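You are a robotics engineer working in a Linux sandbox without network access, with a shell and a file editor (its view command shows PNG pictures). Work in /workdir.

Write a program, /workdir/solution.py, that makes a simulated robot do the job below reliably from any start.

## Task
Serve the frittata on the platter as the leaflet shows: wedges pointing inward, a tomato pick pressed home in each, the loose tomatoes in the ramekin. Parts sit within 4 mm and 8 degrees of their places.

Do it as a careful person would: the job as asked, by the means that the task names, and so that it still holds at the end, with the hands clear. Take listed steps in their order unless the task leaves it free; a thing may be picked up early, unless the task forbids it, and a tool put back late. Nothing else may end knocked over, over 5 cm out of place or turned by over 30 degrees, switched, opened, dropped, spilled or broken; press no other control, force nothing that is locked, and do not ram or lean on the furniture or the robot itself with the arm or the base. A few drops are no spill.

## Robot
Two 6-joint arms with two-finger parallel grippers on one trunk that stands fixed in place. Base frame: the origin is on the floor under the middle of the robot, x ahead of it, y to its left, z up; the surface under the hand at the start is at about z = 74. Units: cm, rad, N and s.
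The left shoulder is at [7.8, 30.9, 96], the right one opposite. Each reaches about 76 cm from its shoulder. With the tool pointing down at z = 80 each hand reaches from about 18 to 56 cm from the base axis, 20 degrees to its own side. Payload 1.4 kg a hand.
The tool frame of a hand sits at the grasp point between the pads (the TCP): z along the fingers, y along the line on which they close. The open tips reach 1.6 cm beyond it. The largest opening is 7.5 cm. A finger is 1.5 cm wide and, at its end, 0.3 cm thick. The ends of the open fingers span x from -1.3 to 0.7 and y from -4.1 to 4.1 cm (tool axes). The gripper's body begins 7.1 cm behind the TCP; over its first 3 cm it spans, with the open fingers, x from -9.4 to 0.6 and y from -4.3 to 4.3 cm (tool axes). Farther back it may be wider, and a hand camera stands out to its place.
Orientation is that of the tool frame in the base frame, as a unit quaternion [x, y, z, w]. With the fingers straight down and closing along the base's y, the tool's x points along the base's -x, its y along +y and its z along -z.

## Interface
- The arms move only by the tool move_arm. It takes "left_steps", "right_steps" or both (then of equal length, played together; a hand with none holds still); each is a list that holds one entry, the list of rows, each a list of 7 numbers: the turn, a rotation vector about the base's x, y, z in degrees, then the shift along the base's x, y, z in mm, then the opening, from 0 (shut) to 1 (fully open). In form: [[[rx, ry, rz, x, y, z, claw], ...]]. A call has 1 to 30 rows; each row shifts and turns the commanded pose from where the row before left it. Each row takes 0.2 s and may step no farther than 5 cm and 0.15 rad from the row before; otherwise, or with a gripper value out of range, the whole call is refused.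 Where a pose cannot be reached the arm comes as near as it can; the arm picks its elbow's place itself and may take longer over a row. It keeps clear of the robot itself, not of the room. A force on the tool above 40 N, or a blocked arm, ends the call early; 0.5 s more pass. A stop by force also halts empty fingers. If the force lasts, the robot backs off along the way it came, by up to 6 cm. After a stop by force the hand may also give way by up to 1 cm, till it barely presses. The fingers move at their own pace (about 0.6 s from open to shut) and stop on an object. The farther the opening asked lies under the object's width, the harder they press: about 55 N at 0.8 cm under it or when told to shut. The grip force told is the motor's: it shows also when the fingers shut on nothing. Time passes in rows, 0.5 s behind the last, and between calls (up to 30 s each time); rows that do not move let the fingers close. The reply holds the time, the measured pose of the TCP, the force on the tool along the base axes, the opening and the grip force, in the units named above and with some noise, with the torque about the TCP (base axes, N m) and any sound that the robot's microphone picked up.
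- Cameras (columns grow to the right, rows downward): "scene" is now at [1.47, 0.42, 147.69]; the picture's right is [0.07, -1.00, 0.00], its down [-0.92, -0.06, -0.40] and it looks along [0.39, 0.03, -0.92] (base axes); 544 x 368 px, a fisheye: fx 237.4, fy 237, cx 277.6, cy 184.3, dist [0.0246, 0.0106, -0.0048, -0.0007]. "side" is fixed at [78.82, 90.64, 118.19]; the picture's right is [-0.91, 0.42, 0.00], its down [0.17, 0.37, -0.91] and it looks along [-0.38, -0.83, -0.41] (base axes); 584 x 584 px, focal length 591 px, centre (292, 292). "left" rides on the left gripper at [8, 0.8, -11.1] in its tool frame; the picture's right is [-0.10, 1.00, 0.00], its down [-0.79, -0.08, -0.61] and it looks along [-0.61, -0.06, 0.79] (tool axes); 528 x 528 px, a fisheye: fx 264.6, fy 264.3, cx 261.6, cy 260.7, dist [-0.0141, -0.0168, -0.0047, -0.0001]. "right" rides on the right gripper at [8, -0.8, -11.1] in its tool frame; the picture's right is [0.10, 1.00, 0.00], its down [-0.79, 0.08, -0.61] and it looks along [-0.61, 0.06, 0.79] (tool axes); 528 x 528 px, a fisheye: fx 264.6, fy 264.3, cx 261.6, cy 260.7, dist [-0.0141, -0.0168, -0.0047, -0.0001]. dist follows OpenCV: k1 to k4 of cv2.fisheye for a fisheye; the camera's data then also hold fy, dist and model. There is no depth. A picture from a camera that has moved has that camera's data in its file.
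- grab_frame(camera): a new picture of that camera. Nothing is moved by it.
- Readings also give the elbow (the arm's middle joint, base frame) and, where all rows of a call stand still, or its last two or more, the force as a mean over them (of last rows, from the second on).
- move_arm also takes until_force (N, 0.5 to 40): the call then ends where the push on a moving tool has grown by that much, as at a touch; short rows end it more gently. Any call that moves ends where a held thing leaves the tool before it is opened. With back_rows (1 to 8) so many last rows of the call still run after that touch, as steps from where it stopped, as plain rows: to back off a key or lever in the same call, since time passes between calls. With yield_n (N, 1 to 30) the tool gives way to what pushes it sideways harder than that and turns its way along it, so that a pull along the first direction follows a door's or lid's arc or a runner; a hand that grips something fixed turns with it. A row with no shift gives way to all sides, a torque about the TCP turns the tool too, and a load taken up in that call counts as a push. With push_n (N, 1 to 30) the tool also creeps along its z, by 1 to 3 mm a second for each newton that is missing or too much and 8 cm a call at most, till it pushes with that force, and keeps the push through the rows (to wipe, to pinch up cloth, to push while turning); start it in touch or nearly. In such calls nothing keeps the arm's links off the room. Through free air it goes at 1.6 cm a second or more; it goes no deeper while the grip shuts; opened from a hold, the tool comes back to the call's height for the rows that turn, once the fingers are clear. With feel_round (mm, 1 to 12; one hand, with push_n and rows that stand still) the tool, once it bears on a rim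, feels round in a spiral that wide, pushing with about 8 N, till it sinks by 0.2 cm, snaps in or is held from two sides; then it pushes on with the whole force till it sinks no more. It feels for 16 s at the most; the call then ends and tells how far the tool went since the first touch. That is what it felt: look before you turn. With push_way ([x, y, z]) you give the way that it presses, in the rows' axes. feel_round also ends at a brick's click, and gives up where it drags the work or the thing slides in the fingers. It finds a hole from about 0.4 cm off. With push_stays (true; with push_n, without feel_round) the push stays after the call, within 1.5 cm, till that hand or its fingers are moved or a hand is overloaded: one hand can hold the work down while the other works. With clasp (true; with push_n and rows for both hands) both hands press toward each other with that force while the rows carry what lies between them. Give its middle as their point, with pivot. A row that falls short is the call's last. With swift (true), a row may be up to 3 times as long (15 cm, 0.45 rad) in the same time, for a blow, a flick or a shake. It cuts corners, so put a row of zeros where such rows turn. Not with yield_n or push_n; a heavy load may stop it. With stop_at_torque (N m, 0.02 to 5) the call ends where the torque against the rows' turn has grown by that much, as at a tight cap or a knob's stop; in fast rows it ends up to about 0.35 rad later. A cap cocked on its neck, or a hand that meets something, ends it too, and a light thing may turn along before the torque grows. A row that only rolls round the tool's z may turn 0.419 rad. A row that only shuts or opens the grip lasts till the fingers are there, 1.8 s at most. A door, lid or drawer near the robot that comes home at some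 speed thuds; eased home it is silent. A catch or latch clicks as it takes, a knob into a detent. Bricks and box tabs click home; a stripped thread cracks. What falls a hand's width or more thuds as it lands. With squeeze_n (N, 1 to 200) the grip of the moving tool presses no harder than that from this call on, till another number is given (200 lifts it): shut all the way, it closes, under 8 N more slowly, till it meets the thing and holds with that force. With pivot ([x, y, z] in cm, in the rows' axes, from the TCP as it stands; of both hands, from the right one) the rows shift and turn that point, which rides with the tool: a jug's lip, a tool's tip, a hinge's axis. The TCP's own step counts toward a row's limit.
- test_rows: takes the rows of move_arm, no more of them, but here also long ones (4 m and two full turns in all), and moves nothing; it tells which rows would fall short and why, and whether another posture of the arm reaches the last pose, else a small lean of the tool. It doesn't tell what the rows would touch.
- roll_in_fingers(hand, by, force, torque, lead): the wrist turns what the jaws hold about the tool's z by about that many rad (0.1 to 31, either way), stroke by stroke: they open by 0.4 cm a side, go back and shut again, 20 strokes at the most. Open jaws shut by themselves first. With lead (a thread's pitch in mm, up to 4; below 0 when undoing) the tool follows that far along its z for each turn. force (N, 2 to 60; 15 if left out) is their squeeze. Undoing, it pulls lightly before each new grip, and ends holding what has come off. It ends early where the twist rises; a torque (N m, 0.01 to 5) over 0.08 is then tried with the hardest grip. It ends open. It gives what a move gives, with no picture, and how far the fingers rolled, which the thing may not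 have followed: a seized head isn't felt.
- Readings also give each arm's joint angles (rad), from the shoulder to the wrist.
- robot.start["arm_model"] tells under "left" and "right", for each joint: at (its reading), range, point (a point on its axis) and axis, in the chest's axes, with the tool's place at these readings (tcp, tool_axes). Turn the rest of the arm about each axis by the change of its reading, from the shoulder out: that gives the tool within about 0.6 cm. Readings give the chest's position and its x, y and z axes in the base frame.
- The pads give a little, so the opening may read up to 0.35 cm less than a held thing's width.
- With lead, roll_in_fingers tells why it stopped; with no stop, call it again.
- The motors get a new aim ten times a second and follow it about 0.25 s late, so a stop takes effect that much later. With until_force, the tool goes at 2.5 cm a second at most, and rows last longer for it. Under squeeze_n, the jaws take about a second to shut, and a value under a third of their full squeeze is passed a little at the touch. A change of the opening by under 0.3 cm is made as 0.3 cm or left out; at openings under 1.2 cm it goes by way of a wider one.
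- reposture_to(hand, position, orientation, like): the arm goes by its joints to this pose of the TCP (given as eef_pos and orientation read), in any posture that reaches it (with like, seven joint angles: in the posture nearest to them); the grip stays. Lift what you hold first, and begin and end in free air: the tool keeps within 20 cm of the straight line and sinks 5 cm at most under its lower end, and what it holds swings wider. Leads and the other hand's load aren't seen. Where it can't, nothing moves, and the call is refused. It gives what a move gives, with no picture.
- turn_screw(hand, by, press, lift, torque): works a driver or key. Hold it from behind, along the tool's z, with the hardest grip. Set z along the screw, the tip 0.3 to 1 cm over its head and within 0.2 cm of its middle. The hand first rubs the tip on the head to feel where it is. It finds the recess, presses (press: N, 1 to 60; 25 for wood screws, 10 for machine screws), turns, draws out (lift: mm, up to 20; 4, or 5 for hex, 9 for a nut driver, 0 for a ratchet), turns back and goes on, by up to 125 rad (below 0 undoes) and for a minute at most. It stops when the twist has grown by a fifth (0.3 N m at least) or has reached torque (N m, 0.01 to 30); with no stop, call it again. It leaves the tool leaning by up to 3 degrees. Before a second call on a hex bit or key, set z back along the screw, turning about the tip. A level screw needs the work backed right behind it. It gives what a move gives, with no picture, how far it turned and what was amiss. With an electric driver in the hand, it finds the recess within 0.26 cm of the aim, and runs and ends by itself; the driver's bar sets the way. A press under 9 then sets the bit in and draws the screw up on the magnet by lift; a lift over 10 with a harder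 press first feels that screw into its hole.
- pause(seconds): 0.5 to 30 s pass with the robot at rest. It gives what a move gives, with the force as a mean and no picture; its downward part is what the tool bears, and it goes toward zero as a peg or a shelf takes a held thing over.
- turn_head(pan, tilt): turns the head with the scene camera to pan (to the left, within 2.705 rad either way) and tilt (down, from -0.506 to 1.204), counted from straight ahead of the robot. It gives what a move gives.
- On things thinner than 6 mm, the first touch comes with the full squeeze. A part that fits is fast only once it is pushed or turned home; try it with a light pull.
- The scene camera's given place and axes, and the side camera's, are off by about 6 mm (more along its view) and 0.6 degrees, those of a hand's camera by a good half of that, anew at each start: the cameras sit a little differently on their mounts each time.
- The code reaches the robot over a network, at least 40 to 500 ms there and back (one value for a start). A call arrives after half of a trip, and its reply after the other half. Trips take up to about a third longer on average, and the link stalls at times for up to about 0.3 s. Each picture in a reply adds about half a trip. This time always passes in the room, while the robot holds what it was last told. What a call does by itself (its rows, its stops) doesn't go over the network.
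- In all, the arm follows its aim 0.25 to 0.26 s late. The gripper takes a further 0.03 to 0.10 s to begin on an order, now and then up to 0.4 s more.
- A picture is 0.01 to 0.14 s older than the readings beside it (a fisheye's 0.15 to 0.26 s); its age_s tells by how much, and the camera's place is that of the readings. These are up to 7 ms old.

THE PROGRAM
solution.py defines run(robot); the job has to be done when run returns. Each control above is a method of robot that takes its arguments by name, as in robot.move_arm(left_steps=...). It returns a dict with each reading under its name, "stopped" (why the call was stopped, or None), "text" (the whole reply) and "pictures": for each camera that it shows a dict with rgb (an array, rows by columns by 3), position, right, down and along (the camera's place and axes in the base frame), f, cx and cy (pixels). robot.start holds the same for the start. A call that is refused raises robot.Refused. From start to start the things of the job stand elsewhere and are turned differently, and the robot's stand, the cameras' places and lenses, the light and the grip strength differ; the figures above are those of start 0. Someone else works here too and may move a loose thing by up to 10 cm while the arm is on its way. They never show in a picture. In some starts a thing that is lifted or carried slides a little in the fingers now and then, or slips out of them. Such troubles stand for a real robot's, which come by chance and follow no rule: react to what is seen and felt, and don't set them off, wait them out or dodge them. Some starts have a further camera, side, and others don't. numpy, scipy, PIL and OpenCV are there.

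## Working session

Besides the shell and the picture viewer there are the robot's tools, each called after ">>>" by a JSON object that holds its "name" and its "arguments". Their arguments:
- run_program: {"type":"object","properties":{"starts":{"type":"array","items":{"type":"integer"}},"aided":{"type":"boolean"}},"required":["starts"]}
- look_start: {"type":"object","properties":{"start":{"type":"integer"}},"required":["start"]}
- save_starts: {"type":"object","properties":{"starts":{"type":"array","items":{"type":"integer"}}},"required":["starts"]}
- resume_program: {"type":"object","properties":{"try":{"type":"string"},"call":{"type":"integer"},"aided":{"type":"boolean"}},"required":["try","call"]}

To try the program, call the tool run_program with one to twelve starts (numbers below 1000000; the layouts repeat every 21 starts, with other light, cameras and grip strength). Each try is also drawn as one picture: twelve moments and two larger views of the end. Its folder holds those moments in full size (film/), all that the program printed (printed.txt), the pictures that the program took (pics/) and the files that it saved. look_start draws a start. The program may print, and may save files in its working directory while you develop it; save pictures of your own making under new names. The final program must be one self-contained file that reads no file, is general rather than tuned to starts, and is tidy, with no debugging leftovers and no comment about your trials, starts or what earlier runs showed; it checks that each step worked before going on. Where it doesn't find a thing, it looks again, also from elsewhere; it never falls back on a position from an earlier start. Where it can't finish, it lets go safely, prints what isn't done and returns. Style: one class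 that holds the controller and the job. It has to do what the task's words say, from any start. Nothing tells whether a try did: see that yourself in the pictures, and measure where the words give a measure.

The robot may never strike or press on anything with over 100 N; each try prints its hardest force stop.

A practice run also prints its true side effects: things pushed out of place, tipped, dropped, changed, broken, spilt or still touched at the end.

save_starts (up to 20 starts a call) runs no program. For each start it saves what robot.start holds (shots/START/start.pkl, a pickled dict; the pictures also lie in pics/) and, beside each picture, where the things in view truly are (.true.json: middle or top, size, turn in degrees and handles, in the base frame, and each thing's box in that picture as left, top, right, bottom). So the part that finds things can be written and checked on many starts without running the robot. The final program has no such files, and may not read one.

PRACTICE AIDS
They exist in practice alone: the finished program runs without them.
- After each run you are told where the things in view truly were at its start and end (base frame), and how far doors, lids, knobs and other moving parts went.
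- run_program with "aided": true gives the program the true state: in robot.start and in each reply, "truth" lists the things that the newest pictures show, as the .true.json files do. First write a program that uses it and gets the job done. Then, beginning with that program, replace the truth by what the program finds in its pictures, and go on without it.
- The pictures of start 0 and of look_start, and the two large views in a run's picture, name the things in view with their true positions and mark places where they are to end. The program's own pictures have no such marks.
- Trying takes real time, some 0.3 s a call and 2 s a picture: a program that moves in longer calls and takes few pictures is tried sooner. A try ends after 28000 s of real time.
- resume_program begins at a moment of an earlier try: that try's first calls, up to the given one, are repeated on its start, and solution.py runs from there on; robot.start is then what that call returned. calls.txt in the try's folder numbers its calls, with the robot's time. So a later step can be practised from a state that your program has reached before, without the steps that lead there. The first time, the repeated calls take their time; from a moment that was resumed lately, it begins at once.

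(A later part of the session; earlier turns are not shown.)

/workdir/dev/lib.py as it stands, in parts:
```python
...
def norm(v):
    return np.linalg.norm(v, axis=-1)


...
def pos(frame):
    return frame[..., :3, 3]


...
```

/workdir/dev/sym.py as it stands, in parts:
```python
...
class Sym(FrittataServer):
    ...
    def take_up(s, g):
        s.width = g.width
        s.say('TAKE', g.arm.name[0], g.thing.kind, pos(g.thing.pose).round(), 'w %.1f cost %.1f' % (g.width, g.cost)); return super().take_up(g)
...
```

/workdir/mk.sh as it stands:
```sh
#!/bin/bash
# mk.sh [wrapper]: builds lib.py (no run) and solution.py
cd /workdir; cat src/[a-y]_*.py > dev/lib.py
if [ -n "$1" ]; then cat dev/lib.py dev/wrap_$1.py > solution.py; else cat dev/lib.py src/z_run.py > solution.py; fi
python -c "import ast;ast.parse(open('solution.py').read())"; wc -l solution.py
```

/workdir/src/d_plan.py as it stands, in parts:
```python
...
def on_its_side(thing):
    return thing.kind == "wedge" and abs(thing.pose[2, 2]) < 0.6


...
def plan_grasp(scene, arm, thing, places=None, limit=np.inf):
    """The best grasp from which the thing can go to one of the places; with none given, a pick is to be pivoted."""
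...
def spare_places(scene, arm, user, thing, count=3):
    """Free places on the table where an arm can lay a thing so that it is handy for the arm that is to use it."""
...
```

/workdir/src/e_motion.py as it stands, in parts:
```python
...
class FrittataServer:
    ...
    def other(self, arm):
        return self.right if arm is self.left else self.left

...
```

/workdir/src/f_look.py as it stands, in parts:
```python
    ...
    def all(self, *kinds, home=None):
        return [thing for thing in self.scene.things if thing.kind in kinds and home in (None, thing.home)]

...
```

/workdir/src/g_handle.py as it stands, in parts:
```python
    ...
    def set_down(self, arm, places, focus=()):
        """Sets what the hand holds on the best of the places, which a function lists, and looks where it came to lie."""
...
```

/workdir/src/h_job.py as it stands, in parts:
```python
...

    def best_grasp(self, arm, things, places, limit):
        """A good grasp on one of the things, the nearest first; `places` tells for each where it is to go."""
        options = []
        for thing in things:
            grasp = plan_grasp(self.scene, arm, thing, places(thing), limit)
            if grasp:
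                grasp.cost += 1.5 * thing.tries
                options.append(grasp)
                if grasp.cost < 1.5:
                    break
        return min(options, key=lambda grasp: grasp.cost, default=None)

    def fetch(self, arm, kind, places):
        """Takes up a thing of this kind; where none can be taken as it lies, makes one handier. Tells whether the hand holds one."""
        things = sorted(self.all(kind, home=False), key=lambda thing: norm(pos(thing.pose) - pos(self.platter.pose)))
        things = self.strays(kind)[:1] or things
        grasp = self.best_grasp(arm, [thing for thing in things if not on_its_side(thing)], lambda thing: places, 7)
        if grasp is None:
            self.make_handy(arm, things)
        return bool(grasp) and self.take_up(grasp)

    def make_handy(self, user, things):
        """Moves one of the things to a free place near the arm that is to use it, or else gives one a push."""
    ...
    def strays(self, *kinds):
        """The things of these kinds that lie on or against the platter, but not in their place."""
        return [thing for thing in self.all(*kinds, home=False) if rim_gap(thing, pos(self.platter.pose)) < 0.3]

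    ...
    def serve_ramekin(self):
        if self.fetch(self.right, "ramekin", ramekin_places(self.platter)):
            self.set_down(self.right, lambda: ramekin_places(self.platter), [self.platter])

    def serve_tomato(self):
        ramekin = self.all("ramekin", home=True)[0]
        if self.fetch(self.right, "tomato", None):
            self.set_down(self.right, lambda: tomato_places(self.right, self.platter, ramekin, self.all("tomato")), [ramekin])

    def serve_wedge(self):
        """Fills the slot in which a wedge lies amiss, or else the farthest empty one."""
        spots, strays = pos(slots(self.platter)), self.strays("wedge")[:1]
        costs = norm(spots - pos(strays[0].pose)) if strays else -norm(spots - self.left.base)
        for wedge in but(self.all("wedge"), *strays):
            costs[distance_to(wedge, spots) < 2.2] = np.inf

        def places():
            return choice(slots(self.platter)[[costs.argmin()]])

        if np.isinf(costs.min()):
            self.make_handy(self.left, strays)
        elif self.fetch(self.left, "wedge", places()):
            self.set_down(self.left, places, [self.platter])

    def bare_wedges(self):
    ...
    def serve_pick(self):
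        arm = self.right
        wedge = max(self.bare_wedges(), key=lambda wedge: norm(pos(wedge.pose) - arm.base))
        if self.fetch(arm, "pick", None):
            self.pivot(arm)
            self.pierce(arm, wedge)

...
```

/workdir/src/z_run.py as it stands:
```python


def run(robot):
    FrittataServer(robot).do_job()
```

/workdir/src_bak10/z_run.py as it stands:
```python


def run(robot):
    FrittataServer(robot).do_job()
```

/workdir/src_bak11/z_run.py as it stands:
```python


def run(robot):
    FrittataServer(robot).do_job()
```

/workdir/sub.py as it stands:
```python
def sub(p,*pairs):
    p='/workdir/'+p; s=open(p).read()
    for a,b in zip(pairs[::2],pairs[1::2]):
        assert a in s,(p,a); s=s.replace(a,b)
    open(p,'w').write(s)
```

```bash
cd /workdir; cat > /tmp/e1.py <<'EOF'
from sub import sub
sub('src/h_job.py',
'''    def best_grasp(self, arm, things, places, limit):
        """A good grasp on one of the things, the nearest first; `places` tells for each where it is to go."""
        options = []
        for thing in things:
            grasp = plan_grasp(self.scene, arm, thing, places(thing), limit)
            if grasp:
                grasp.cost += 1.5 * thing.tries
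                options.append(grasp)
                if grasp.cost < 1.5:
                    break
        return min(options, key=lambda grasp: grasp.cost, default=None)

    def fetch(self, arm, kind, places):
        """Takes up a thing of this kind; where none can be taken as it lies, makes one handier. Tells whether the hand holds one."""
        things = sorted(self.all(kind, home=False), key=lambda thing: norm(pos(thing.pose) - pos(self.platter.pose)))
        things = self.strays(kind)[:1] or things
        grasp = self.best_grasp(arm, [thing for thing in things if not on_its_side(thing)], lambda thing: places, 7)
        if grasp is None:
            self.make_handy(arm, things)
        return bool(grasp) and self.take_up(grasp)
''',
'''    def best_grasp(self, arms, things, places, limit):
        """A good grasp by one of the arms on one of the things, the first ones first; `places` tells where a thing is to go."""
        options = []
        for arm in arms:
            for thing in things:
                grasp = plan_grasp(self.scene, arm, thing, places(arm, thing), limit)
                if grasp:
                    grasp.cost += 1.5 * thing.tries
                    options.append(grasp)
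                    if grasp.cost < 1.5:
                        break
            if any(grasp.cost < 3 for grasp in options):
                break
        return min(options, key=lambda grasp: grasp.cost, default=None)

    def fetch(self, arms, kind, places):
        """Takes up a thing of this kind and returns the arm that holds it; where none can be taken as it lies, makes one handier."""
        things = sorted(self.all(kind, home=False), key=lambda thing: norm(pos(thing.pose) - pos(self.platter.pose)))
        things = self.strays(kind)[:1] or things
        grasp = self.best_grasp(arms, [thing for thing in things if not on_its_side(thing)], lambda arm, thing: places, 7)
        if grasp is None:
            self.make_handy(arms[0], things)
        return grasp.arm if grasp and self.take_up(grasp) else None
''',
'''        options = []
        for arm in (user, self.other(user)):
            if all(grasp.cost > 3 for grasp in options):
                options += filter(None, [self.best_grasp(arm, things, lambda thing: spare_places(self.scene, arm, user, thing), 20)])
        grasp = min(options, key=lambda grasp: grasp.cost, default=None)
''',
'''        grasp = self.best_grasp([user, self.other(user)], things, lambda arm, thing: spare_places(self.scene, arm, user, thing), 20)
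''',
'self.fetch(self.right, "ramekin"', 'self.fetch([self.right], "ramekin"',
'self.fetch(self.right, "tomato"', 'self.fetch([self.right], "tomato"',
'self.fetch(arm, "pick", None)', 'self.fetch([arm], "pick", None)',
'''            self.make_handy(self.left, strays)
        elif self.fetch(self.left, "wedge", places()):
            self.set_down(self.left, places, [self.platter])
''',
'''            return self.make_handy(self.left, strays)
        arm = self.fetch(self.arms, "wedge", places())
        if arm:
            self.set_down(arm, places, [self.platter])
''')
EOF
PYTHONPATH=. python /tmp/e1.py; ./mk.sh dev; cat dev/sym.py; cat dev/off.py; cat tk.sh
```

```text
2482 solution.py
from g4 import *
import lib
class Sym(FrittataServer):
    """perfect execution, no vision"""
    def __init__(s, n, verbose=0):
        arms, s.scene = world(n); s.arms = arms; s.left, s.right = arms; s.platter = s.scene.things[0]; s.lost = []; s.v = verbose; s.log = []
        s.troubled, s.checked, s.failures, s.searches = False, False, Counter(), Counter(dict.fromkeys(ORDER, 9))
        s.robot = Record(Refused=KeyError); s.reply = dict(text='snap', stopped=None); s.rows = s.calls = 0; s.turns = 0
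        for t in s.scene.things: t.tries = 0; t.hole_seen = t.inspected = False
        for a in arms:
            a.way = np.zeros(6); a.squeeze = 0; a.claw = 1; a.gap = 7.5; a.midlines = [0]; s.put(a, joint_angles(a, HOME[a.name])); a.command = a.reading
    def put(s, a, q):
        r = q
        for _ in range(4): r = r + q - true_angles(a, r, a.way)
        a.reading = a.command = r
    def say(s, *a):
        s.log.append(' '.join(map(str, a)))
        if s.v: print(*a, flush=True)
    def follow(s, arms, paths, touching=False, **k):
        for a, p in zip(arms, paths):
            p = np.array(p); s.calls += 1; s.rows += len(p) + 4
            if joint_room(a, p).min() < -0.1 : s.say('LIMIT', a.name, joint_room(a, p).min().round(2), sys._getframe(2).f_code.co_name)
            s.put(a, p[-1])
            if a.claw * FULL_GAP > 0 and not a.load: a.gap = a.claw * FULL_GAP
    def send(s, arms, commands, **k):
        for a, c in zip(arms, commands): a.reading = a.command = np.array(c)[-1]
        return True
    def relax(s, arms): pass
    def fingers(s, a, gap, squeeze=20):
        a.claw = gap / FULL_GAP; a.gap = gap or (a.gap if a.load else s.width); a.squeeze = 0 if gap else 5
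    def close_on(s, a, width): a.gap = width; a.claw = width / FULL_GAP; a.squeeze = 4; return True
    def take_up(s, g):
        s.width = g.width
        s.say('TAKE', g.arm.name[0], g.thing.kind, pos(g.thing.pose).round(), 'w %.1f cost %.1f' % (g.width, g.cost)); return super().take_up(g)
    def slide_platter(s, goal): s.width = .5; s.say('SLIDE', goal); super().slide_platter(goal)
    def look(s, arm): t = true_pose(arm); return Record(tool=t, eye=t @ arm.seat, arm=arm)
    def observe(s, arm, *a, **k):
        if arm.load: arm.load.pose = true_pose(arm) @ arm.held
    def refit(s, *a, **k): pass
    def pivot(s, arm): s.turns = 0; super().pivot(arm)
    def sight_pick(s, arm):
        if s.turns: arm.held = pose(about(1, deg(45) - tip_angle(arm.held)) @ rot(arm.held), pos(arm.held))
        s.turns += 1
    def inspect(s, arm, thing, *a): thing.shown = 99; thing.match = 1; super().inspect(arm, thing, *a)
    def press_home(s, arm): pass
    def seek(s, t): s.say('SEEK', t.kind, pos(t.pose).round()); s.scene.things.append(t); t.tries = 0; t.hole_seen = t.inspected = False; t.pose = pose(levelled(t), pos(t.pose)); t.pose = shifted(t.pose, (TABLE + 0.05 - apply(t.pose, corners(t))[:, 2].min()) * UP)
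    def lay_aside(s, arm, user): t = arm.load; super().lay_aside(arm, user); s.say('ASIDE', t.kind, pos(t.pose).round(), t.pose[2, 2].round(2), true_pose(arm)[:3, 2].round(2))
    def shove(s, arm, push): s.say('SHOVE', push.thing.kind, pos(push.thing.pose).round(1), pos(push.after).round(1), push.start[:3,2], '%.1f' % push.cost); super().shove(arm, push)
lib.hole_depth = lambda views, face, others: np.sign(face[0, 2] + face[1, 2] * .3)
if __name__ == '__main__':
    v = sys.argv[1] == 'v'
    for n in map(int, sys.argv[1 + v:]):
        t0 = time.time(); s = Sym(n, v); lib.print = lambda *a: s.say('PRINT', *a); k = 0
        while s.step() and k < 90: k += 1
        s.report()
        keep = [l for l in s.log if not l.startswith(('TAKE', 'ASIDE', 'SLIDE')) or (l.startswith('TAKE') and float(l.split()[-1]) > 6)]
        print(n, 'steps', k, 'asides', sum(l.startswith('ASIDE') for l in s.log), 'rows', s.rows, '%.0fs' % (time.time() - t0), dict(Counter(keep)), flush=True)
        pickle.dump(s.scene.things, open(f'/tmp/sym{n}.pkl', 'wb'))
import sys,glob,pickle,json,time,copy; sys.path.insert(0,'/workdir'); sys.path.insert(0,'/workdir/dev')
from lib import *
from tl import sheet
np.set_printoptions(precision=2,suppress=True,linewidth=200)
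def load(n):
    f=sorted(glob.glob(f'/workdir/runs/01[2-5]_start{n}/log.pkl'))[-1]; D=pickle.load(open(f,'rb'))
    arms=[read_arm(D['start'],h) for h in HANDS]; views=[]; truth=[]
    for d in D['log']:
        for a,st in zip(arms,d['arms']): vars(a).update({k:st[k] for k in('seat','reading','way','gap')})
        i=HANDS.index(d['hand']); views.append(make_view(d['pic'],arms[i],arms[1-i])); truth+=d.get('truth') or []
    for f in glob.glob(f'/workdir/shots/{n}/pics/*.true.json'): truth+=json.load(open(f))['things']
    T=[]
    for t in truth:
        if not any(norm(np.array(t['centre'])-u['centre'])<1 and t['name']==u['name'] for u in T): T.append(t)
    return D,arms,views,T
def gam(rgb): return (255*(np.clip(rgb[...,::-1],0,255)/255.)**.75).astype(np.uint8)
def ortho(views,z=0,res=.15,med=True,box=(16,90,-64,70)):
    P=np.stack(np.meshgrid(np.arange(box[1],box[0],-res),np.arange(box[3],box[2],-res),[TABLE+z],indexing='ij'),-1)[:,:,0]; S=0;W=1e-9
    for v in views:
        px,seen=in_sight(v,P); d=P-pos(v.eye); w=(seen*(-d[...,2]/norm(d)**3*1e3)**2)[...,None]; S=S+w*sample(v.rgb,px); W=W+w
    return gam(S/W)
def draw(v,things=(),sight=(),k=2,mask=True):
    im=cv2.resize(gam(v.rgb),None,fx=k,fy=k,interpolation=cv2.INTER_CUBIC)
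    if mask:
        m=cv2.resize((v.depth<1e3).astype(np.uint8),im.shape[1::-1],interpolation=0); im[cv2.morphologyEx(m,cv2.MORPH_GRADIENT,np.ones((2,2)))>0]=(255,0,255)
    for part,T in parts_of(things):
        P,_=outline(part,apply(inverse(T),pos(v.eye))); cv2.polylines(im,[np.int32((project(v,apply(T,P)).clip(-2000,2000)*k-.5)*16)],True,(255,255,0),1,cv2.LINE_AA,4)
    for *_,s in sight:
        if s.view is v:
            for g,st,e in zip(s.pixels,s.strength,misses(s)[0]): cv2.circle(im,tuple(np.int32((g*k-.5)*16)),20,(0,255,0) if st>.08 and abs(e)<1.2 else (0,0,255),-1,cv2.LINE_AA,4)
    return im

def topview(views,things,z=1.9,res=.12,box=(16,86,-60,56)):
    im=ortho(views,z,res,box=box)
    for t in things:
        for part in SHAPES[t.kind]:
            P=apply(t.pose,part.points); uv=np.c_[(box[3]-P[:,1]),(box[1]-P[:,0])]/res; cv2.polylines(im,[cv2.convexHull(np.int32(uv*16))],True,(255,255,0) if t.pose[2,2]>.98 or t.kind!='wedge' else (0,0,255),1,cv2.LINE_AA,4)
        cv2.putText(im,'%.2f'%t.match,(int((box[3]-t.pose[1,3])/res)+8,int((box[1]-t.pose[0,3])/res)-8),0,.4,(255,0,0),1,cv2.LINE_AA)
    return im
#!/bin/bash
# tk.sh RUN: compact story of a run
/workdir/lg.sh $1 | grep "TAKE\|fingers\|PRINT\|TEXT\|SHOVE\|INSPECT\|SEEK\|SURVEY\|LAY_ASIDE\|SLIDE" | python3 -c "
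import sys,re
out=''
for l in sys.stdin:
    n=re.match(r'\[(\d+)',l); n=n[1] if n else ''
    if 'TAKE' in l:
        m=re.search(r'TAKE (.)\w+ (\w+) \[(\S+) (\S+) (\S+)\] gap \S+ cost (\S+)',l); out+='\n%s %s %s (%.0f,%.0f,%.1f) c%s'%(n,m[1],m[2],*map(float,m.groups()[2:5]),m[6]); k=0
    elif 'fingers' in l:
        m=re.search(r'\((\S+), (\S+)\)',l)
        if float(m[2])>0.45 or len(re.findall(r'200',l)): out+=' %s/%s'%m.groups() if float(m[2])>0.45 else ' o'
    elif 'INSPECT' in l:
        m=re.search(r'INSPECT (\w+).*m(\S+)/\d+ local \[(\S+) (\S+) (\S+)\] (\S+)',l); out+=' I(%s %s %s %s)'%m.groups()[2:] if m[1]=='wedge' and abs(float(m[3]))<3 else ' I'
    elif 'PRINT' in l: out+=' !%s:%s'%(n,l.split('PRINT')[1].replace('trying again: ','').replace('; the commanded pose is now the measured one','').strip()[:60])
    elif 'TEXT' in l: out+=' '+(l.split('heard:')[1].strip() if 'heard' in l else 'T')
    else: out+=' '+l.split()[-1]
print(out)"
```

```bash
cd /workdir/dev; (timeout 560 python sym.py 0 2 4 6 8 10 12 14 16 18 > /tmp/s1.txt 2>&1 &  timeout 560 python sym.py 1 3 5 7 9 11 13 15 17 19 > /tmp/s2.txt 2>&1; wait); cat /tmp/s1.txt /tmp/s2.txt | cut -c1-400
```

```text
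0 steps 27 asides 5 rows 4605 68s {'LIMIT left -0.11 travel': 1, 'PRINT the frittata is served': 1}
2 steps 30 asides 4 rows 4629 77s {'LIMIT left -0.28 travel': 1, 'LIMIT left -0.22 set_down': 1, 'SHOVE wedge [70.7 20.4 75.2] [71.9 19.2 75.2] [ 0.78  0.15 -0.6 ] 2.0': 2, 'SEEK wedge [72. 19. 75.]': 1, 'PRINT the frittata is served': 1}
4 steps 29 asides 3 rows 4527 75s {'LIMIT left -0.17 travel': 1, 'LIMIT left -0.12 set_down': 1, 'SHOVE wedge [70.5 26.9 75. ] [71.8 25.8 75. ] [ 0.82 -0.16 -0.55] 2.0': 2, 'SEEK wedge [72. 26. 75.]': 1, 'TAKE r pick [ 45. -30.  76.] w 2.3 cost 6.1': 1, 'PRINT the frittata is served': 1}
6 steps 27 asides 5 rows 4682 77s {'TAKE r pick [ 78. -29.  75.] w 2.3 cost 11.2': 2, 'PRINT the frittata is served': 1}
8 steps 26 asides 2 rows 4212 65s {'LIMIT left -0.17 rise': 1, 'LIMIT left -0.16 travel': 1, 'PRINT the frittata is served': 1}
10 steps 31 asides 6 rows 4872 97s {'TAKE r ramekin [ 81. -27.  74.] w 0.4 cost 7.5': 2, 'LIMIT left -0.14 rise': 1, 'LIMIT left -0.13 travel': 1, 'SHOVE pick [ 52.1 -16.3  75.2] [ 51.9 -14.7  75.2] [ 0.26  0.01 -0.97] 2.3': 2, 'SEEK pick [ 52. -15.  75.]': 1, 'PRINT the frittata is served': 1}
12 steps 31 asides 5 rows 4935 88s {'SEEK wedge [31. 52. 76.]': 1, 'SHOVE wedge [73.2 26.9 75.5] [73.9 26.  75.5] [ 0.77  0.23 -0.6 ] 3.5': 2, 'SEEK wedge [74. 26. 75.]': 1, 'PRINT the frittata is served': 1}
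1 steps 26 asides 4 rows 4623 64s {'TAKE l wedge [68. 21. 76.] w 5.0 cost 7.9': 2, 'PRINT the frittata is served': 1}
3 steps 28 asides 5 rows 4696 78s {'LIMIT left -0.23 travel': 1, 'LIMIT left -0.16 set_down': 1, 'SEEK wedge [31. 52. 76.]': 1, 'PRINT the frittata is served': 1}
5 steps 24 asides 2 rows 4094 53s {'SEEK pick [ 53. -14.  76.]': 1, 'PRINT the frittata is served': 1}
7 steps 26 asides 3 rows 4449 76s {'TAKE l wedge [61. 46. 76.] w 3.6 cost 6.7': 1, 'SHOVE wedge [69.2 34.9 75.6] [70.6 35.8 75.6] [ 0.75  0.06 -0.66] 4.6': 2, 'SEEK wedge [71. 36. 76.]': 1, 'PRINT the frittata is served': 1}
9 steps 29 asides 8 rows 5138 140s {'LIMIT left -0.28 rise': 1, 'LIMIT left -0.27 travel': 1, 'SEEK wedge [35. 46. 76.]': 1, 'SHOVE pick [ 60.3 -30.6  75.2] [ 62.7 -30.1  75.2] [ 0.51 -0.   -0.86] 4.0': 2, 'SEEK pick [ 63. -30.  75.]': 1, 'PRINT the frittata is served': 1}
```

```bash
cd /workdir; cp -r src src_bak12; ./mk.sh dev; cat dev/cfg.json; df -h . | tail -1; du -sh runs
```

```text
2482 solution.py
{"steps":70,"fails":10}
/dev/vda        252G   14G   69G  17% /
11G	runs
```

>>> {"name": "run_program", "arguments": {"starts": [3,4,5,28,29,30,35,37,39,40], "aided": true}}

```text
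start 3: the program ran to its end; ended at 2287 s after 934 calls; force stops 0; side effects: none; picture: runs/051_start3/film.png
truly, at the start (base frame, cm): serving platter middle [56.5, -9.0, 74.8], turned -90.0 degrees; salad ramekin middle [66.8, -31.3, 75.7], turned 22.0 degrees; salad tomato middle [35.2, -18.5, 75.2], turned -147.0 degrees; salad tomato middle [65.6, -40.6, 75.2], turned 116.0 degrees; salad tomato middle [57.0, -49.5, 75.2], turned -106.0 degrees; salad tomato middle [33.7, -29.5, 75.2], turned -131.0 degrees; frittata wedge middle [61.3, 35.7, 75.3], turned -2.0 degrees; frittata wedge middle [49.3, 14.6, 76.5], turned 86.0 degrees; frittata wedge middle [35.6, 0.4, 75.3], turned 44.0 degrees; frittata wedge middle [64.6, 26.6, 76.4], turned 8.0 degrees; frittata wedge middle [58.4, 18.7, 76.5], turned 177.0 degrees; frittata wedge middle [59.7, 10.2, 76.5], turned 1.0 degrees; tomato pick middle [26.4, -23.6, 75.2], turned -107.0 degrees; tomato pick middle [47.7, -27.2, 75.5], turned 17.0 degrees; tomato pick middle [47.7, -49.7, 75.2], turned 148.0 degrees; tomato pick middle [38.9, -12.7, 75.5], turned -174.0 degrees
truly, at the end (base frame, cm): serving platter middle [43.0, -8.6, 74.8], turned -89.0 degrees; salad ramekin middle [42.9, -8.5, 76.5], turned 14.0 degrees; salad tomato middle [42.9, -10.3, 76.4], turned -42.0 degrees; salad tomato middle [44.8, -8.5, 76.4], turned 116.0 degrees; salad tomato middle [41.2, -8.5, 76.4], turned -67.0 degrees; salad tomato middle [42.9, -6.6, 76.4], turned -70.0 degrees; frittata wedge middle [43.1, -17.8, 76.1], turned -89.0 degrees; frittata wedge middle [50.8, -3.8, 76.1], turned 29.0 degrees; frittata wedge middle [42.6, 0.3, 76.1], turned 90.0 degrees; frittata wedge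 middle [35.0, -4.1, 76.1], turned 151.0 degrees; frittata wedge middle [35.1, -13.1, 76.1], turned -148.0 degrees; frittata wedge middle [50.8, -12.9, 76.1], turned -29.0 degrees; tomato pick middle [52.0, -3.2, 79.1], turned -173.0 degrees; tomato pick middle [43.1, -19.2, 79.1], turned -99.0 degrees; tomato pick middle [33.9, -13.9, 79.1], turned -84.0 degrees; tomato pick middle [33.8, -3.5, 79.1], turned -74.0 degrees
the frittata is served
calls 934 [1, 4, 6] 6 real 2347

start 4: the program ran to its end; ended at 2178 s after 874 calls; force stops 0; side effects: none; picture: runs/051_start4/film.png
truly, at the start (base frame, cm): serving platter middle [56.5, -9.0, 74.8], turned -90.0 degrees; salad ramekin middle [71.7, -39.6, 75.7], turned -31.0 degrees; salad tomato middle [29.1, -45.5, 75.2], turned -138.0 degrees; salad tomato middle [31.2, -36.1, 75.2], turned 56.0 degrees; salad tomato middle [43.0, -54.4, 75.2], turned -12.0 degrees; salad tomato middle [37.2, -30.3, 75.2], turned -44.0 degrees; frittata wedge middle [37.0, 13.1, 75.3], turned 121.0 degrees; frittata wedge middle [57.5, 31.0, 76.5], turned -98.0 degrees; frittata wedge middle [47.2, 12.0, 76.5], turned 0.0 degrees; frittata wedge middle [39.2, 29.2, 76.1], turned 4.0 degrees; frittata wedge middle [60.4, 20.0, 76.5], turned 180.0 degrees; frittata wedge middle [70.3, 25.9, 75.3], turned -112.0 degrees; tomato pick middle [61.1, -50.6, 75.2], turned -87.0 degrees; tomato pick middle [39.5, -40.2, 75.2], turned -140.0 degrees; tomato pick middle [52.6, -46.0, 75.2], turned -8.0 degrees; tomato pick middle [33.4, -9.2, 75.2], turned -34.0 degrees
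truly, at the end (base frame, cm): serving platter middle [42.5, -7.5, 74.8], turned -89.0 degrees; salad ramekin middle [42.6, -7.4, 76.5], turned -5.0 degrees; salad tomato middle [41.0, -7.4, 76.4], turned -25.0 degrees; salad tomato middle [42.9, -9.3, 76.4], turned 80.0 degrees; salad tomato middle [44.5, -7.4, 76.4], turned 72.0 degrees; salad tomato middle [42.7, -5.5, 76.4], turned -1.0 degrees; frittata wedge middle [42.6, -16.4, 76.1], turned -88.0 degrees; frittata wedge middle [34.9, -12.1, 76.1], turned -150.0 degrees; frittata wedge middle [50.3, -2.7, 76.1], turned 31.0 degrees; frittata wedge middle [50.3, -11.8, 76.1], turned -29.0 degrees; frittata wedge middle [42.2, 1.7, 76.1], turned 91.0 degrees; frittata wedge middle [34.5, -3.2, 76.1], turned 151.0 degrees; tomato pick middle [33.3, -2.5, 79.1], turned 15.0 degrees; tomato pick middle [51.5, -2.0, 79.1], turned 33.0 degrees; tomato pick middle [42.2, 3.1, 79.1], turned -79.0 degrees; tomato pick middle [51.5, -12.4, 79.1], turned -105.0 degrees
trying again: the wedge cannot be set down as it is held
trying again: the wedge is not where it was
trying again: stopped in row 13 (right hand): the held thing left the tool; the commanded pose is now the measured one
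the frittata is served
calls 874 [1, 4, 6] 6 real 2230

start 5: the program ran to its end; ended at 2721 s after 1075 calls; force stops 0; side effects: none; picture: runs/051_start5/film.png
truly, at the start (base frame, cm): serving platter middle [56.5, 1.0, 74.8], turned -90.0 degrees; salad ramekin middle [77.3, -28.3, 75.7], turned -153.0 degrees; salad tomato middle [38.4, -24.9, 75.2], turned -147.0 degrees; salad tomato middle [56.9, -44.7, 75.2], turned 55.0 degrees; salad tomato middle [51.2, -44.2, 75.2], turned 123.0 degrees; salad tomato middle [58.3, -35.8, 75.2], turned -34.0 degrees; frittata wedge middle [47.2, 38.0, 76.5], turned 0.0 degrees; frittata wedge middle [36.1, 23.5, 75.3], turned 51.0 degrees; frittata wedge middle [47.2, 22.0, 76.5], turned 0.0 degrees; frittata wedge middle [60.4, 38.0, 76.5], turned 180.0 degrees; frittata wedge middle [64.0, 27.4, 76.5], turned -51.0 degrees; frittata wedge middle [61.8, 45.2, 75.3], turned -179.0 degrees; tomato pick middle [34.9, -16.7, 75.2], turned -117.0 degrees; tomato pick middle [27.6, -28.5, 75.2], turned 80.0 degrees; tomato pick middle [53.0, -14.1, 76.5], turned -85.0 degrees; tomato pick middle [35.7, 2.0, 75.2], turned 141.0 degrees
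truly, at the end (base frame, cm): serving platter middle [42.6, 1.0, 74.8], turned -93.0 degrees; salad ramekin middle [42.7, 1.1, 76.5], turned -88.0 degrees; salad tomato middle [44.5, 1.1, 76.4], turned -116.0 degrees; salad tomato middle [42.8, -0.8, 76.4], turned -139.0 degrees; salad tomato middle [40.8, 1.2, 76.4], turned -144.0 degrees; salad tomato middle [42.8, 3.0, 76.4], turned 52.0 degrees; frittata wedge middle [42.0, -7.9, 76.1], turned -93.0 degrees; frittata wedge middle [50.7, 5.3, 76.1], turned 27.0 degrees; frittata wedge middle [50.3, -3.8, 76.1], turned -33.0 degrees; frittata wedge middle [34.6, -2.9, 76.1], turned -153.0 degrees; frittata wedge middle [35.1, 6.0, 76.1], turned 147.0 degrees; frittata wedge middle [43.0, 10.1, 76.1], turned 87.0 degrees; tomato pick middle [33.9, 6.7, 79.1], turned -75.0 degrees; tomato pick middle [51.9, 6.0, 79.1], turned -98.0 degrees; tomato pick middle [33.4, -3.6, 79.1], turned -161.0 degrees; tomato pick middle [51.5, -4.6, 79.1], turned -99.0 degrees
trying again: the hand is not on the rim
trying again: the hand is not on the rim
the frittata is served
calls 1075 [1, 4, 6] 6 real 2752

start 28: the program ran to its end; ended at 2304 s after 958 calls; force stops 0; side effects: none; picture: runs/051_start28/film.png
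truly, at the start (base frame, cm): serving platter middle [56.7, 2.2, 74.8], turned -89.0 degrees; salad ramekin middle [73.6, -24.0, 75.7], turned -45.0 degrees; salad tomato middle [26.1, -14.7, 75.2], turned 135.0 degrees; salad tomato middle [61.1, -40.3, 75.2], turned -101.0 degrees; salad tomato middle [56.3, -38.2, 75.2], turned 57.0 degrees; salad tomato middle [27.7, -22.7, 75.2], turned -67.0 degrees; frittata wedge middle [44.4, 24.1, 76.5], turned 12.0 degrees; frittata wedge middle [47.9, 31.6, 76.5], turned 1.0 degrees; frittata wedge middle [35.2, 8.6, 75.3], turned 97.0 degrees; frittata wedge middle [60.4, 45.3, 76.1], turned 95.0 degrees; frittata wedge middle [68.9, 34.7, 75.7], turned 103.0 degrees; frittata wedge middle [57.7, 31.5, 76.5], turned 98.0 degrees; tomato pick middle [35.8, -40.6, 75.2], turned 123.0 degrees; tomato pick middle [29.7, -33.1, 75.2], turned -115.0 degrees; tomato pick middle [36.7, -7.1, 75.2], turned -49.0 degrees; tomato pick middle [47.7, -27.5, 75.2], turned -30.0 degrees
truly, at the end (base frame, cm): serving platter middle [42.1, 1.6, 74.8], turned -93.0 degrees; salad ramekin middle [42.0, 1.6, 76.5], turned -74.0 degrees; salad tomato middle [42.1, 3.3, 76.4], turned 150.0 degrees; salad tomato middle [39.8, 1.4, 76.4], turned -66.0 degrees; salad tomato middle [41.9, -0.1, 76.4], turned 148.0 degrees; salad tomato middle [43.8, 1.5, 76.4], turned -80.0 degrees; frittata wedge middle [49.6, -3.2, 76.1], turned -32.0 degrees; frittata wedge middle [41.5, -7.4, 76.1], turned -93.0 degrees; frittata wedge middle [34.1, -2.6, 76.1], turned -153.0 degrees; frittata wedge middle [42.2, 10.7, 76.1], turned 89.0 degrees; frittata wedge middle [34.2, 6.4, 76.1], turned 148.0 degrees; frittata wedge middle [50.0, 5.8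, 76.1], turned 29.0 degrees; tomato pick middle [33.0, 7.1, 79.1], turned -92.0 degrees; tomato pick middle [51.2, 6.5, 79.1], turned -88.0 degrees; tomato pick middle [50.8, -3.9, 79.1], turned -105.0 degrees; tomato pick middle [41.4, -8.8, 79.1], turned -118.0 degrees
trying again: the hand is not on the rim
trying again: the hand is not on the rim
trying again: the wedge is not where it was
trying again: stopped in row 6 (right hand): the held thing left the tool; the commanded pose is now the measured one
the frittata is served
calls 958 [1, 4, 6] 6 real 2390

start 29: the program ran to its end; ended at 2228 s after 907 calls; force stops 0; side effects: none; picture: runs/051_start29/film.png
truly, at the start (base frame, cm): serving platter middle [56.5, 1.0, 74.8], turned -90.0 degrees; salad ramekin middle [64.9, -22.4, 75.7], turned -86.0 degrees; salad tomato middle [39.2, -34.0, 75.2], turned 94.0 degrees; salad tomato middle [39.2, -44.2, 75.2], turned 157.0 degrees; salad tomato middle [67.8, -33.1, 75.2], turned -81.0 degrees; salad tomato middle [51.1, -45.5, 75.2], turned 84.0 degrees; frittata wedge middle [48.0, 38.1, 76.5], turned 9.0 degrees; frittata wedge middle [49.3, 30.2, 76.5], turned 9.0 degrees; frittata wedge middle [36.4, 25.4, 75.3], turned 8.0 degrees; frittata wedge middle [61.9, 45.6, 75.7], turned -172.0 degrees; frittata wedge middle [66.2, 37.0, 76.5], turned -152.0 degrees; frittata wedge middle [64.1, 25.8, 76.5], turned -44.0 degrees; tomato pick middle [47.6, -26.8, 75.2], turned -47.0 degrees; tomato pick middle [54.7, -38.4, 75.2], turned -2.0 degrees; tomato pick middle [32.6, -36.8, 75.2], turned -25.0 degrees; tomato pick middle [31.4, -5.6, 75.2], turned -14.0 degrees
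truly, at the end (base frame, cm): serving platter middle [41.6, 1.7, 74.8], turned -92.0 degrees; salad ramekin middle [41.6, 1.7, 76.5], turned -21.0 degrees; salad tomato middle [43.9, 1.5, 76.4], turned 95.0 degrees; salad tomato middle [41.5, -0.2, 76.4], turned -28.0 degrees; salad tomato middle [41.4, 3.3, 76.4], turned 21.0 degrees; salad tomato middle [39.5, 1.7, 76.4], turned 148.0 degrees; frittata wedge middle [49.5, 5.9, 76.1], turned 27.0 degrees; frittata wedge middle [41.0, -7.3, 76.1], turned -92.0 degrees; frittata wedge middle [49.2, -3.0, 76.1], turned -32.0 degrees; frittata wedge middle [34.0, 6.5, 76.1], turned 148.0 degrees; frittata wedge middle [41.8, 10.7, 76.1], turned 87.0 degrees; frittata wedge middle [33.6, -2.5, 76.1], turned -152.0 degrees; tomato pick middle [32.3, -3.1, 79.1], turned -73.0 degrees; tomato pick middle [32.9, 7.2, 79.1], turned -76.0 degrees; tomato pick middle [50.4, -3.8, 79.1], turned -101.0 degrees; tomato pick middle [40.9, -8.7, 79.1], turned -83.0 degrees
trying again: the hand is not on the rim
trying again: the platter is not where it was
trying again: stopped in row 7 (left hand): the held thing left the tool; the commanded pose is now the measured one
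the frittata is served
calls 907 [1, 4, 6] 6 real 2357

start 30: the program ran to its end; ended at 2377 s after 871 calls; force stops 0; side effects: none; picture: runs/051_start30/film.png
truly, at the start (base frame, cm): serving platter middle [57.6, 2.3, 74.8], turned -90.0 degrees; salad ramekin middle [66.0, -19.8, 75.7], turned -97.0 degrees; salad tomato middle [37.9, -25.2, 75.2], turned 88.0 degrees; salad tomato middle [57.6, -42.0, 75.2], turned -28.0 degrees; salad tomato middle [39.4, -7.8, 75.2], turned 35.0 degrees; salad tomato middle [24.1, -28.0, 75.2], turned -171.0 degrees; frittata wedge middle [34.9, 17.6, 75.3], turned -108.0 degrees; frittata wedge middle [41.8, 33.2, 76.5], turned -146.0 degrees; frittata wedge middle [34.6, 1.8, 75.3], turned -101.0 degrees; frittata wedge middle [53.2, 47.4, 76.3], turned 18.0 degrees; frittata wedge middle [61.8, 30.2, 76.5], turned -20.0 degrees; frittata wedge middle [65.3, 40.0, 76.7], turned 25.0 degrees; tomato pick middle [36.4, -16.3, 75.2], turned -137.0 degrees; tomato pick middle [32.0, -31.8, 75.2], turned -177.0 degrees; tomato pick middle [41.0, -43.9, 75.2], turned -152.0 degrees; tomato pick middle [60.6, -30.6, 75.2], turned 89.0 degrees
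truly, at the end (base frame, cm): serving platter middle [43.4, 1.6, 74.8], turned -91.0 degrees; salad ramekin middle [43.3, 1.6, 76.5], turned -100.0 degrees; salad tomato middle [43.3, 3.5, 76.4], turned 134.0 degrees; salad tomato middle [41.1, 2.1, 76.4], turned -7.0 degrees; salad tomato middle [43.2, -0.6, 76.4], turned 116.0 degrees; salad tomato middle [45.0, 1.4, 76.4], turned -116.0 degrees; frittata wedge middle [43.1, -7.6, 76.1], turned -89.0 degrees; frittata wedge middle [51.2, 6.2, 76.1], turned 30.0 degrees; frittata wedge middle [35.4, -2.7, 76.1], turned -149.0 degrees; frittata wedge middle [43.5, 10.7, 76.1], turned 92.0 degrees; frittata wedge middle [51.1, -3.1, 76.1], turned -32.0 degrees; frittata wedge middle [35.4, 6.1, 76.1], turned 149.0 degrees; tomato pick middle [52.4, 6.9, 79.1], turned -100.0 degrees; tomato pick middle [34.2, 6.8, 79.1], turned -79.0 degrees; tomato pick middle [43.1, -9.0, 79.1], turned -86.0 degrees; tomato pick middle [34.2, -3.4, 79.1], turned -21.0 degrees
the frittata is served
calls 871 [1, 4, 6] 6 real 2451

start 35: the program ran to its end; ended at 2628 s after 949 calls; force stops 0; side effects: none; picture: runs/051_start35/film.png
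truly, at the start (base frame, cm): serving platter middle [56.5, -4.0, 74.8], turned -90.0 degrees; salad ramekin middle [65.9, -27.2, 75.7], turned -92.0 degrees; salad tomato middle [58.6, -40.3, 75.2], turned 179.0 degrees; salad tomato middle [25.7, -38.7, 75.2], turned 178.0 degrees; salad tomato middle [27.9, -25.3, 75.2], turned -99.0 degrees; salad tomato middle [36.7, -18.5, 75.2], turned 8.0 degrees; frittata wedge middle [38.8, 37.8, 75.4], turned 21.0 degrees; frittata wedge middle [50.4, 37.0, 76.5], turned 105.0 degrees; frittata wedge middle [39.4, 19.0, 75.7], turned -73.0 degrees; frittata wedge middle [61.0, 43.3, 75.3], turned -97.0 degrees; frittata wedge middle [52.6, 26.0, 76.5], turned 27.0 degrees; frittata wedge middle [68.5, 14.2, 75.7], turned -149.0 degrees; tomato pick middle [43.6, -29.5, 75.8], turned 71.0 degrees; tomato pick middle [56.0, -46.6, 75.2], turned -156.0 degrees; tomato pick middle [40.0, -41.9, 75.2], turned -81.0 degrees; tomato pick middle [63.7, -36.4, 75.2], turned -172.0 degrees
truly, at the end (base frame, cm): serving platter middle [41.9, -3.4, 74.8], turned -90.0 degrees; salad ramekin middle [41.8, -3.3, 76.5], turned -32.0 degrees; salad tomato middle [41.7, -1.2, 76.4], turned -43.0 degrees; salad tomato middle [40.0, -3.2, 76.4], turned -104.0 degrees; salad tomato middle [43.5, -3.1, 76.4], turned -20.0 degrees; salad tomato middle [42.0, -5.0, 76.4], turned 2.0 degrees; frittata wedge middle [41.9, 5.5, 76.0], turned 90.0 degrees; frittata wedge middle [41.9, -12.5, 76.1], turned -90.0 degrees; frittata wedge middle [49.6, 1.1, 76.1], turned 31.0 degrees; frittata wedge middle [34.1, -8.0, 76.1], turned -149.0 degrees; frittata wedge middle [49.5, -7.8, 76.1], turned -29.0 degrees; frittata wedge middle [34.0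, 1.0, 76.1], turned 151.0 degrees; tomato pick middle [50.8, 1.9, 79.1], turned -96.0 degrees; tomato pick middle [41.9, -13.9, 79.1], turned 160.0 degrees; tomato pick middle [41.9, 6.9, 79.0], turned -86.0 degrees; tomato pick middle [32.8, 1.6, 79.1], turned -83.0 degrees
trying again: the platter is not where it was
trying again: the grip on the wedge failed
trying again: a pose was out of reach
the frittata is served
calls 949 [1, 4, 6] 6 real 2676

start 37: the program ran to its end; ended at 2631 s after 981 calls; force stops 0; side effects: none; picture: runs/051_start37/film.png
truly, at the start (base frame, cm): serving platter middle [56.5, -4.0, 74.8], turned -90.0 degrees; salad ramekin middle [67.7, -25.4, 75.7], turned -174.0 degrees; salad tomato middle [65.4, -33.3, 75.2], turned -99.0 degrees; salad tomato middle [73.8, -33.8, 75.2], turned 43.0 degrees; salad tomato middle [46.8, -28.2, 75.8], turned 82.0 degrees; salad tomato middle [33.9, -33.6, 75.2], turned 12.0 degrees; frittata wedge middle [54.3, 39.8, 75.4], turned -151.0 degrees; frittata wedge middle [38.3, 25.4, 75.3], turned 95.0 degrees; frittata wedge middle [33.8, 9.2, 75.3], turned -1.0 degrees; frittata wedge middle [68.2, 25.8, 76.5], turned -73.0 degrees; frittata wedge middle [62.1, 42.5, 75.3], turned -88.0 degrees; frittata wedge middle [63.0, 16.5, 76.5], turned -177.0 degrees; tomato pick middle [43.2, -46.2, 75.2], turned 79.0 degrees; tomato pick middle [25.7, -41.4, 75.2], turned 36.0 degrees; tomato pick middle [28.5, -12.2, 75.2], turned -48.0 degrees; tomato pick middle [53.5, -43.1, 75.2], turned 59.0 degrees
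truly, at the end (base frame, cm): serving platter middle [42.8, -3.8, 74.8], turned -91.0 degrees; salad ramekin middle [42.7, -3.9, 76.5], turned -105.0 degrees; salad tomato middle [42.7, -2.0, 76.4], turned -3.0 degrees; salad tomato middle [42.7, -5.7, 76.4], turned 112.0 degrees; salad tomato middle [44.7, -3.9, 76.4], turned 96.0 degrees; salad tomato middle [41.0, -3.9, 76.4], turned 87.0 degrees; frittata wedge middle [42.8, 5.1, 76.1], turned 89.0 degrees; frittata wedge middle [50.5, -8.3, 76.1], turned -30.0 degrees; frittata wedge middle [42.5, -12.9, 76.1], turned -89.0 degrees; frittata wedge middle [35.0, 0.9, 76.1], turned 149.0 degrees; frittata wedge middle [34.8, -8.1, 76.1], turned -151.0 degrees; frittata wedge middle [50.7, 0.8, 76.1], turned 29.0 degrees; tomato pick middle [42.5, -14.3, 79.1], turned -100.0 degrees; tomato pick middle [33.8, 1.6, 79.1], turned -74.0 degrees; tomato pick middle [33.6, -8.8, 79.1], turned -86.0 degrees; tomato pick middle [51.7, -9.0, 79.1], turned -98.0 degrees
trying again: the hand is not on the rim
trying again: the wedge is not where it was
the frittata is served
calls 981 [1, 4, 6] 6 real 2591

start 39: the program ran to its end; ended at 1731 s after 708 calls; force stops 0; side effects: fp tomato2 broken; picture: runs/051_start39/film.png
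truly, at the start (base frame, cm): serving platter middle [56.5, 1.0, 74.8], turned -90.0 degrees; salad ramekin middle [68.8, -23.0, 75.7], turned -91.0 degrees; salad tomato middle [36.9, -35.8, 75.2], turned -111.0 degrees; salad tomato middle [29.2, -19.8, 75.2], turned 104.0 degrees; salad tomato middle [76.4, -23.9, 75.2], turned 176.0 degrees; salad tomato middle [34.7, -14.5, 75.2], turned 100.0 degrees; frittata wedge middle [44.9, 40.5, 76.5], turned -99.0 degrees; frittata wedge middle [34.8, 18.4, 75.3], turned 12.0 degrees; frittata wedge middle [42.5, 28.7, 76.5], turned -41.0 degrees; frittata wedge middle [60.4, 45.8, 75.3], turned -153.0 degrees; frittata wedge middle [54.9, 30.9, 76.5], turned 91.0 degrees; frittata wedge middle [60.4, 22.0, 76.5], turned 180.0 degrees; tomato pick middle [55.1, -38.1, 75.2], turned -97.0 degrees; tomato pick middle [64.7, -35.3, 75.2], turned -121.0 degrees; tomato pick middle [48.2, -43.4, 75.2], turned 14.0 degrees; tomato pick middle [35.7, -1.2, 75.2], turned 166.0 degrees
truly, at the end (base frame, cm): serving platter middle [42.6, 0.6, 74.8], turned -91.0 degrees; salad ramekin middle [42.6, 0.5, 76.5], turned -36.0 degrees; salad tomato middle [44.5, 0.4, 76.4], turned -121.0 degrees; salad tomato middle [42.6, 2.2, 76.4], turned 130.0 degrees; salad tomato middle [40.7, 0.6, 76.2], turned 146.0 degrees; salad tomato middle [42.6, -1.3, 76.4], turned 90.0 degrees; frittata wedge middle [34.7, -3.8, 76.1], turned -152.0 degrees; frittata wedge middle [50.3, -4.0, 76.1], turned -31.0 degrees; frittata wedge middle [42.2, -8.3, 76.1], turned -92.0 degrees; frittata wedge middle [34.7, 5.3, 76.1], turned 150.0 degrees; frittata wedge middle [50.5, 5.0, 76.1], turned 28.0 degrees; frittata wedge middle [42.6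, 9.8, 76.1], turned 90.0 degrees; tomato pick middle [51.7, 5.7, 79.1], turned -104.0 degrees; tomato pick middle [42.6, 11.2, 79.1], turned -95.0 degrees; tomato pick middle [51.5, -4.7, 79.1], turned -100.0 degrees; tomato pick middle [33.5, 6.0, 79.1], turned -77.0 degrees
trying again: the hand is not on the rim
trying again: stopped in row 10 (left hand): the held thing left the tool; the commanded pose is now the measured one
the frittata is served
calls 708 [1, 4, 6] 6 real 1828

start 40: the program ran to its end; ended at 2255 s after 937 calls; force stops 0; side effects: none; picture: runs/051_start40/film.png
truly, at the start (base frame, cm): serving platter middle [56.5, 6.0, 74.8], turned -90.0 degrees; salad ramekin middle [78.4, -20.6, 75.7], turned 88.0 degrees; salad tomato middle [63.3, -33.9, 75.2], turned 96.0 degrees; salad tomato middle [36.3, -26.4, 75.2], turned -129.0 degrees; salad tomato middle [37.0, -14.5, 75.2], turned 33.0 degrees; salad tomato middle [57.4, -33.6, 75.2], turned 88.0 degrees; frittata wedge middle [54.9, 53.0, 75.6], turned -150.0 degrees; frittata wedge middle [36.9, 41.6, 75.3], turned -71.0 degrees; frittata wedge middle [36.1, 10.9, 75.3], turned 90.0 degrees; frittata wedge middle [45.8, 27.6, 76.5], turned 114.0 degrees; frittata wedge middle [34.5, 26.7, 75.3], turned -43.0 degrees; frittata wedge middle [64.6, 28.2, 76.5], turned 169.0 degrees; tomato pick middle [65.9, -13.5, 75.2], turned 153.0 degrees; tomato pick middle [30.8, -36.1, 75.2], turned -11.0 degrees; tomato pick middle [36.1, 2.1, 75.2], turned 167.0 degrees; tomato pick middle [24.5, -13.2, 75.2], turned -67.0 degrees
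truly, at the end (base frame, cm): serving platter middle [42.6, 7.0, 74.8], turned -88.0 degrees; salad ramekin middle [42.6, 7.0, 76.5], turned 156.0 degrees; salad tomato middle [40.7, 6.7, 76.4], turned 94.0 degrees; salad tomato middle [42.3, 9.2, 76.4], turned -69.0 degrees; salad tomato middle [44.4, 6.9, 76.4], turned 42.0 degrees; salad tomato middle [42.6, 5.2, 76.4], turned -156.0 degrees; frittata wedge middle [34.7, 11.3, 76.1], turned 152.0 degrees; frittata wedge middle [34.9, 2.1, 76.1], turned -148.0 degrees; frittata wedge middle [43.0, -2.1, 76.1], turned -89.0 degrees; frittata wedge middle [50.2, 11.8, 76.1], turned 32.0 degrees; frittata wedge middle [50.5, 2.7, 76.1], turned -29.0 degrees; frittata wedge middle [42.3, 16.0, 76.1], turned 92.0 degrees; tomato pick middle [33.7, 1.3, 79.1], turned -79.0 degrees; tomato pick middle [42.3, 17.4, 79.1], turned -83.0 degrees; tomato pick middle [33.5, 11.9, 79.1], turned -80.0 degrees; tomato pick middle [51.4, 12.6, 79.1], turned -108.0 degrees
trying again: the hand is not on the rim
the frittata is served
calls 937 [1, 4, 6] 6 real 2384
```

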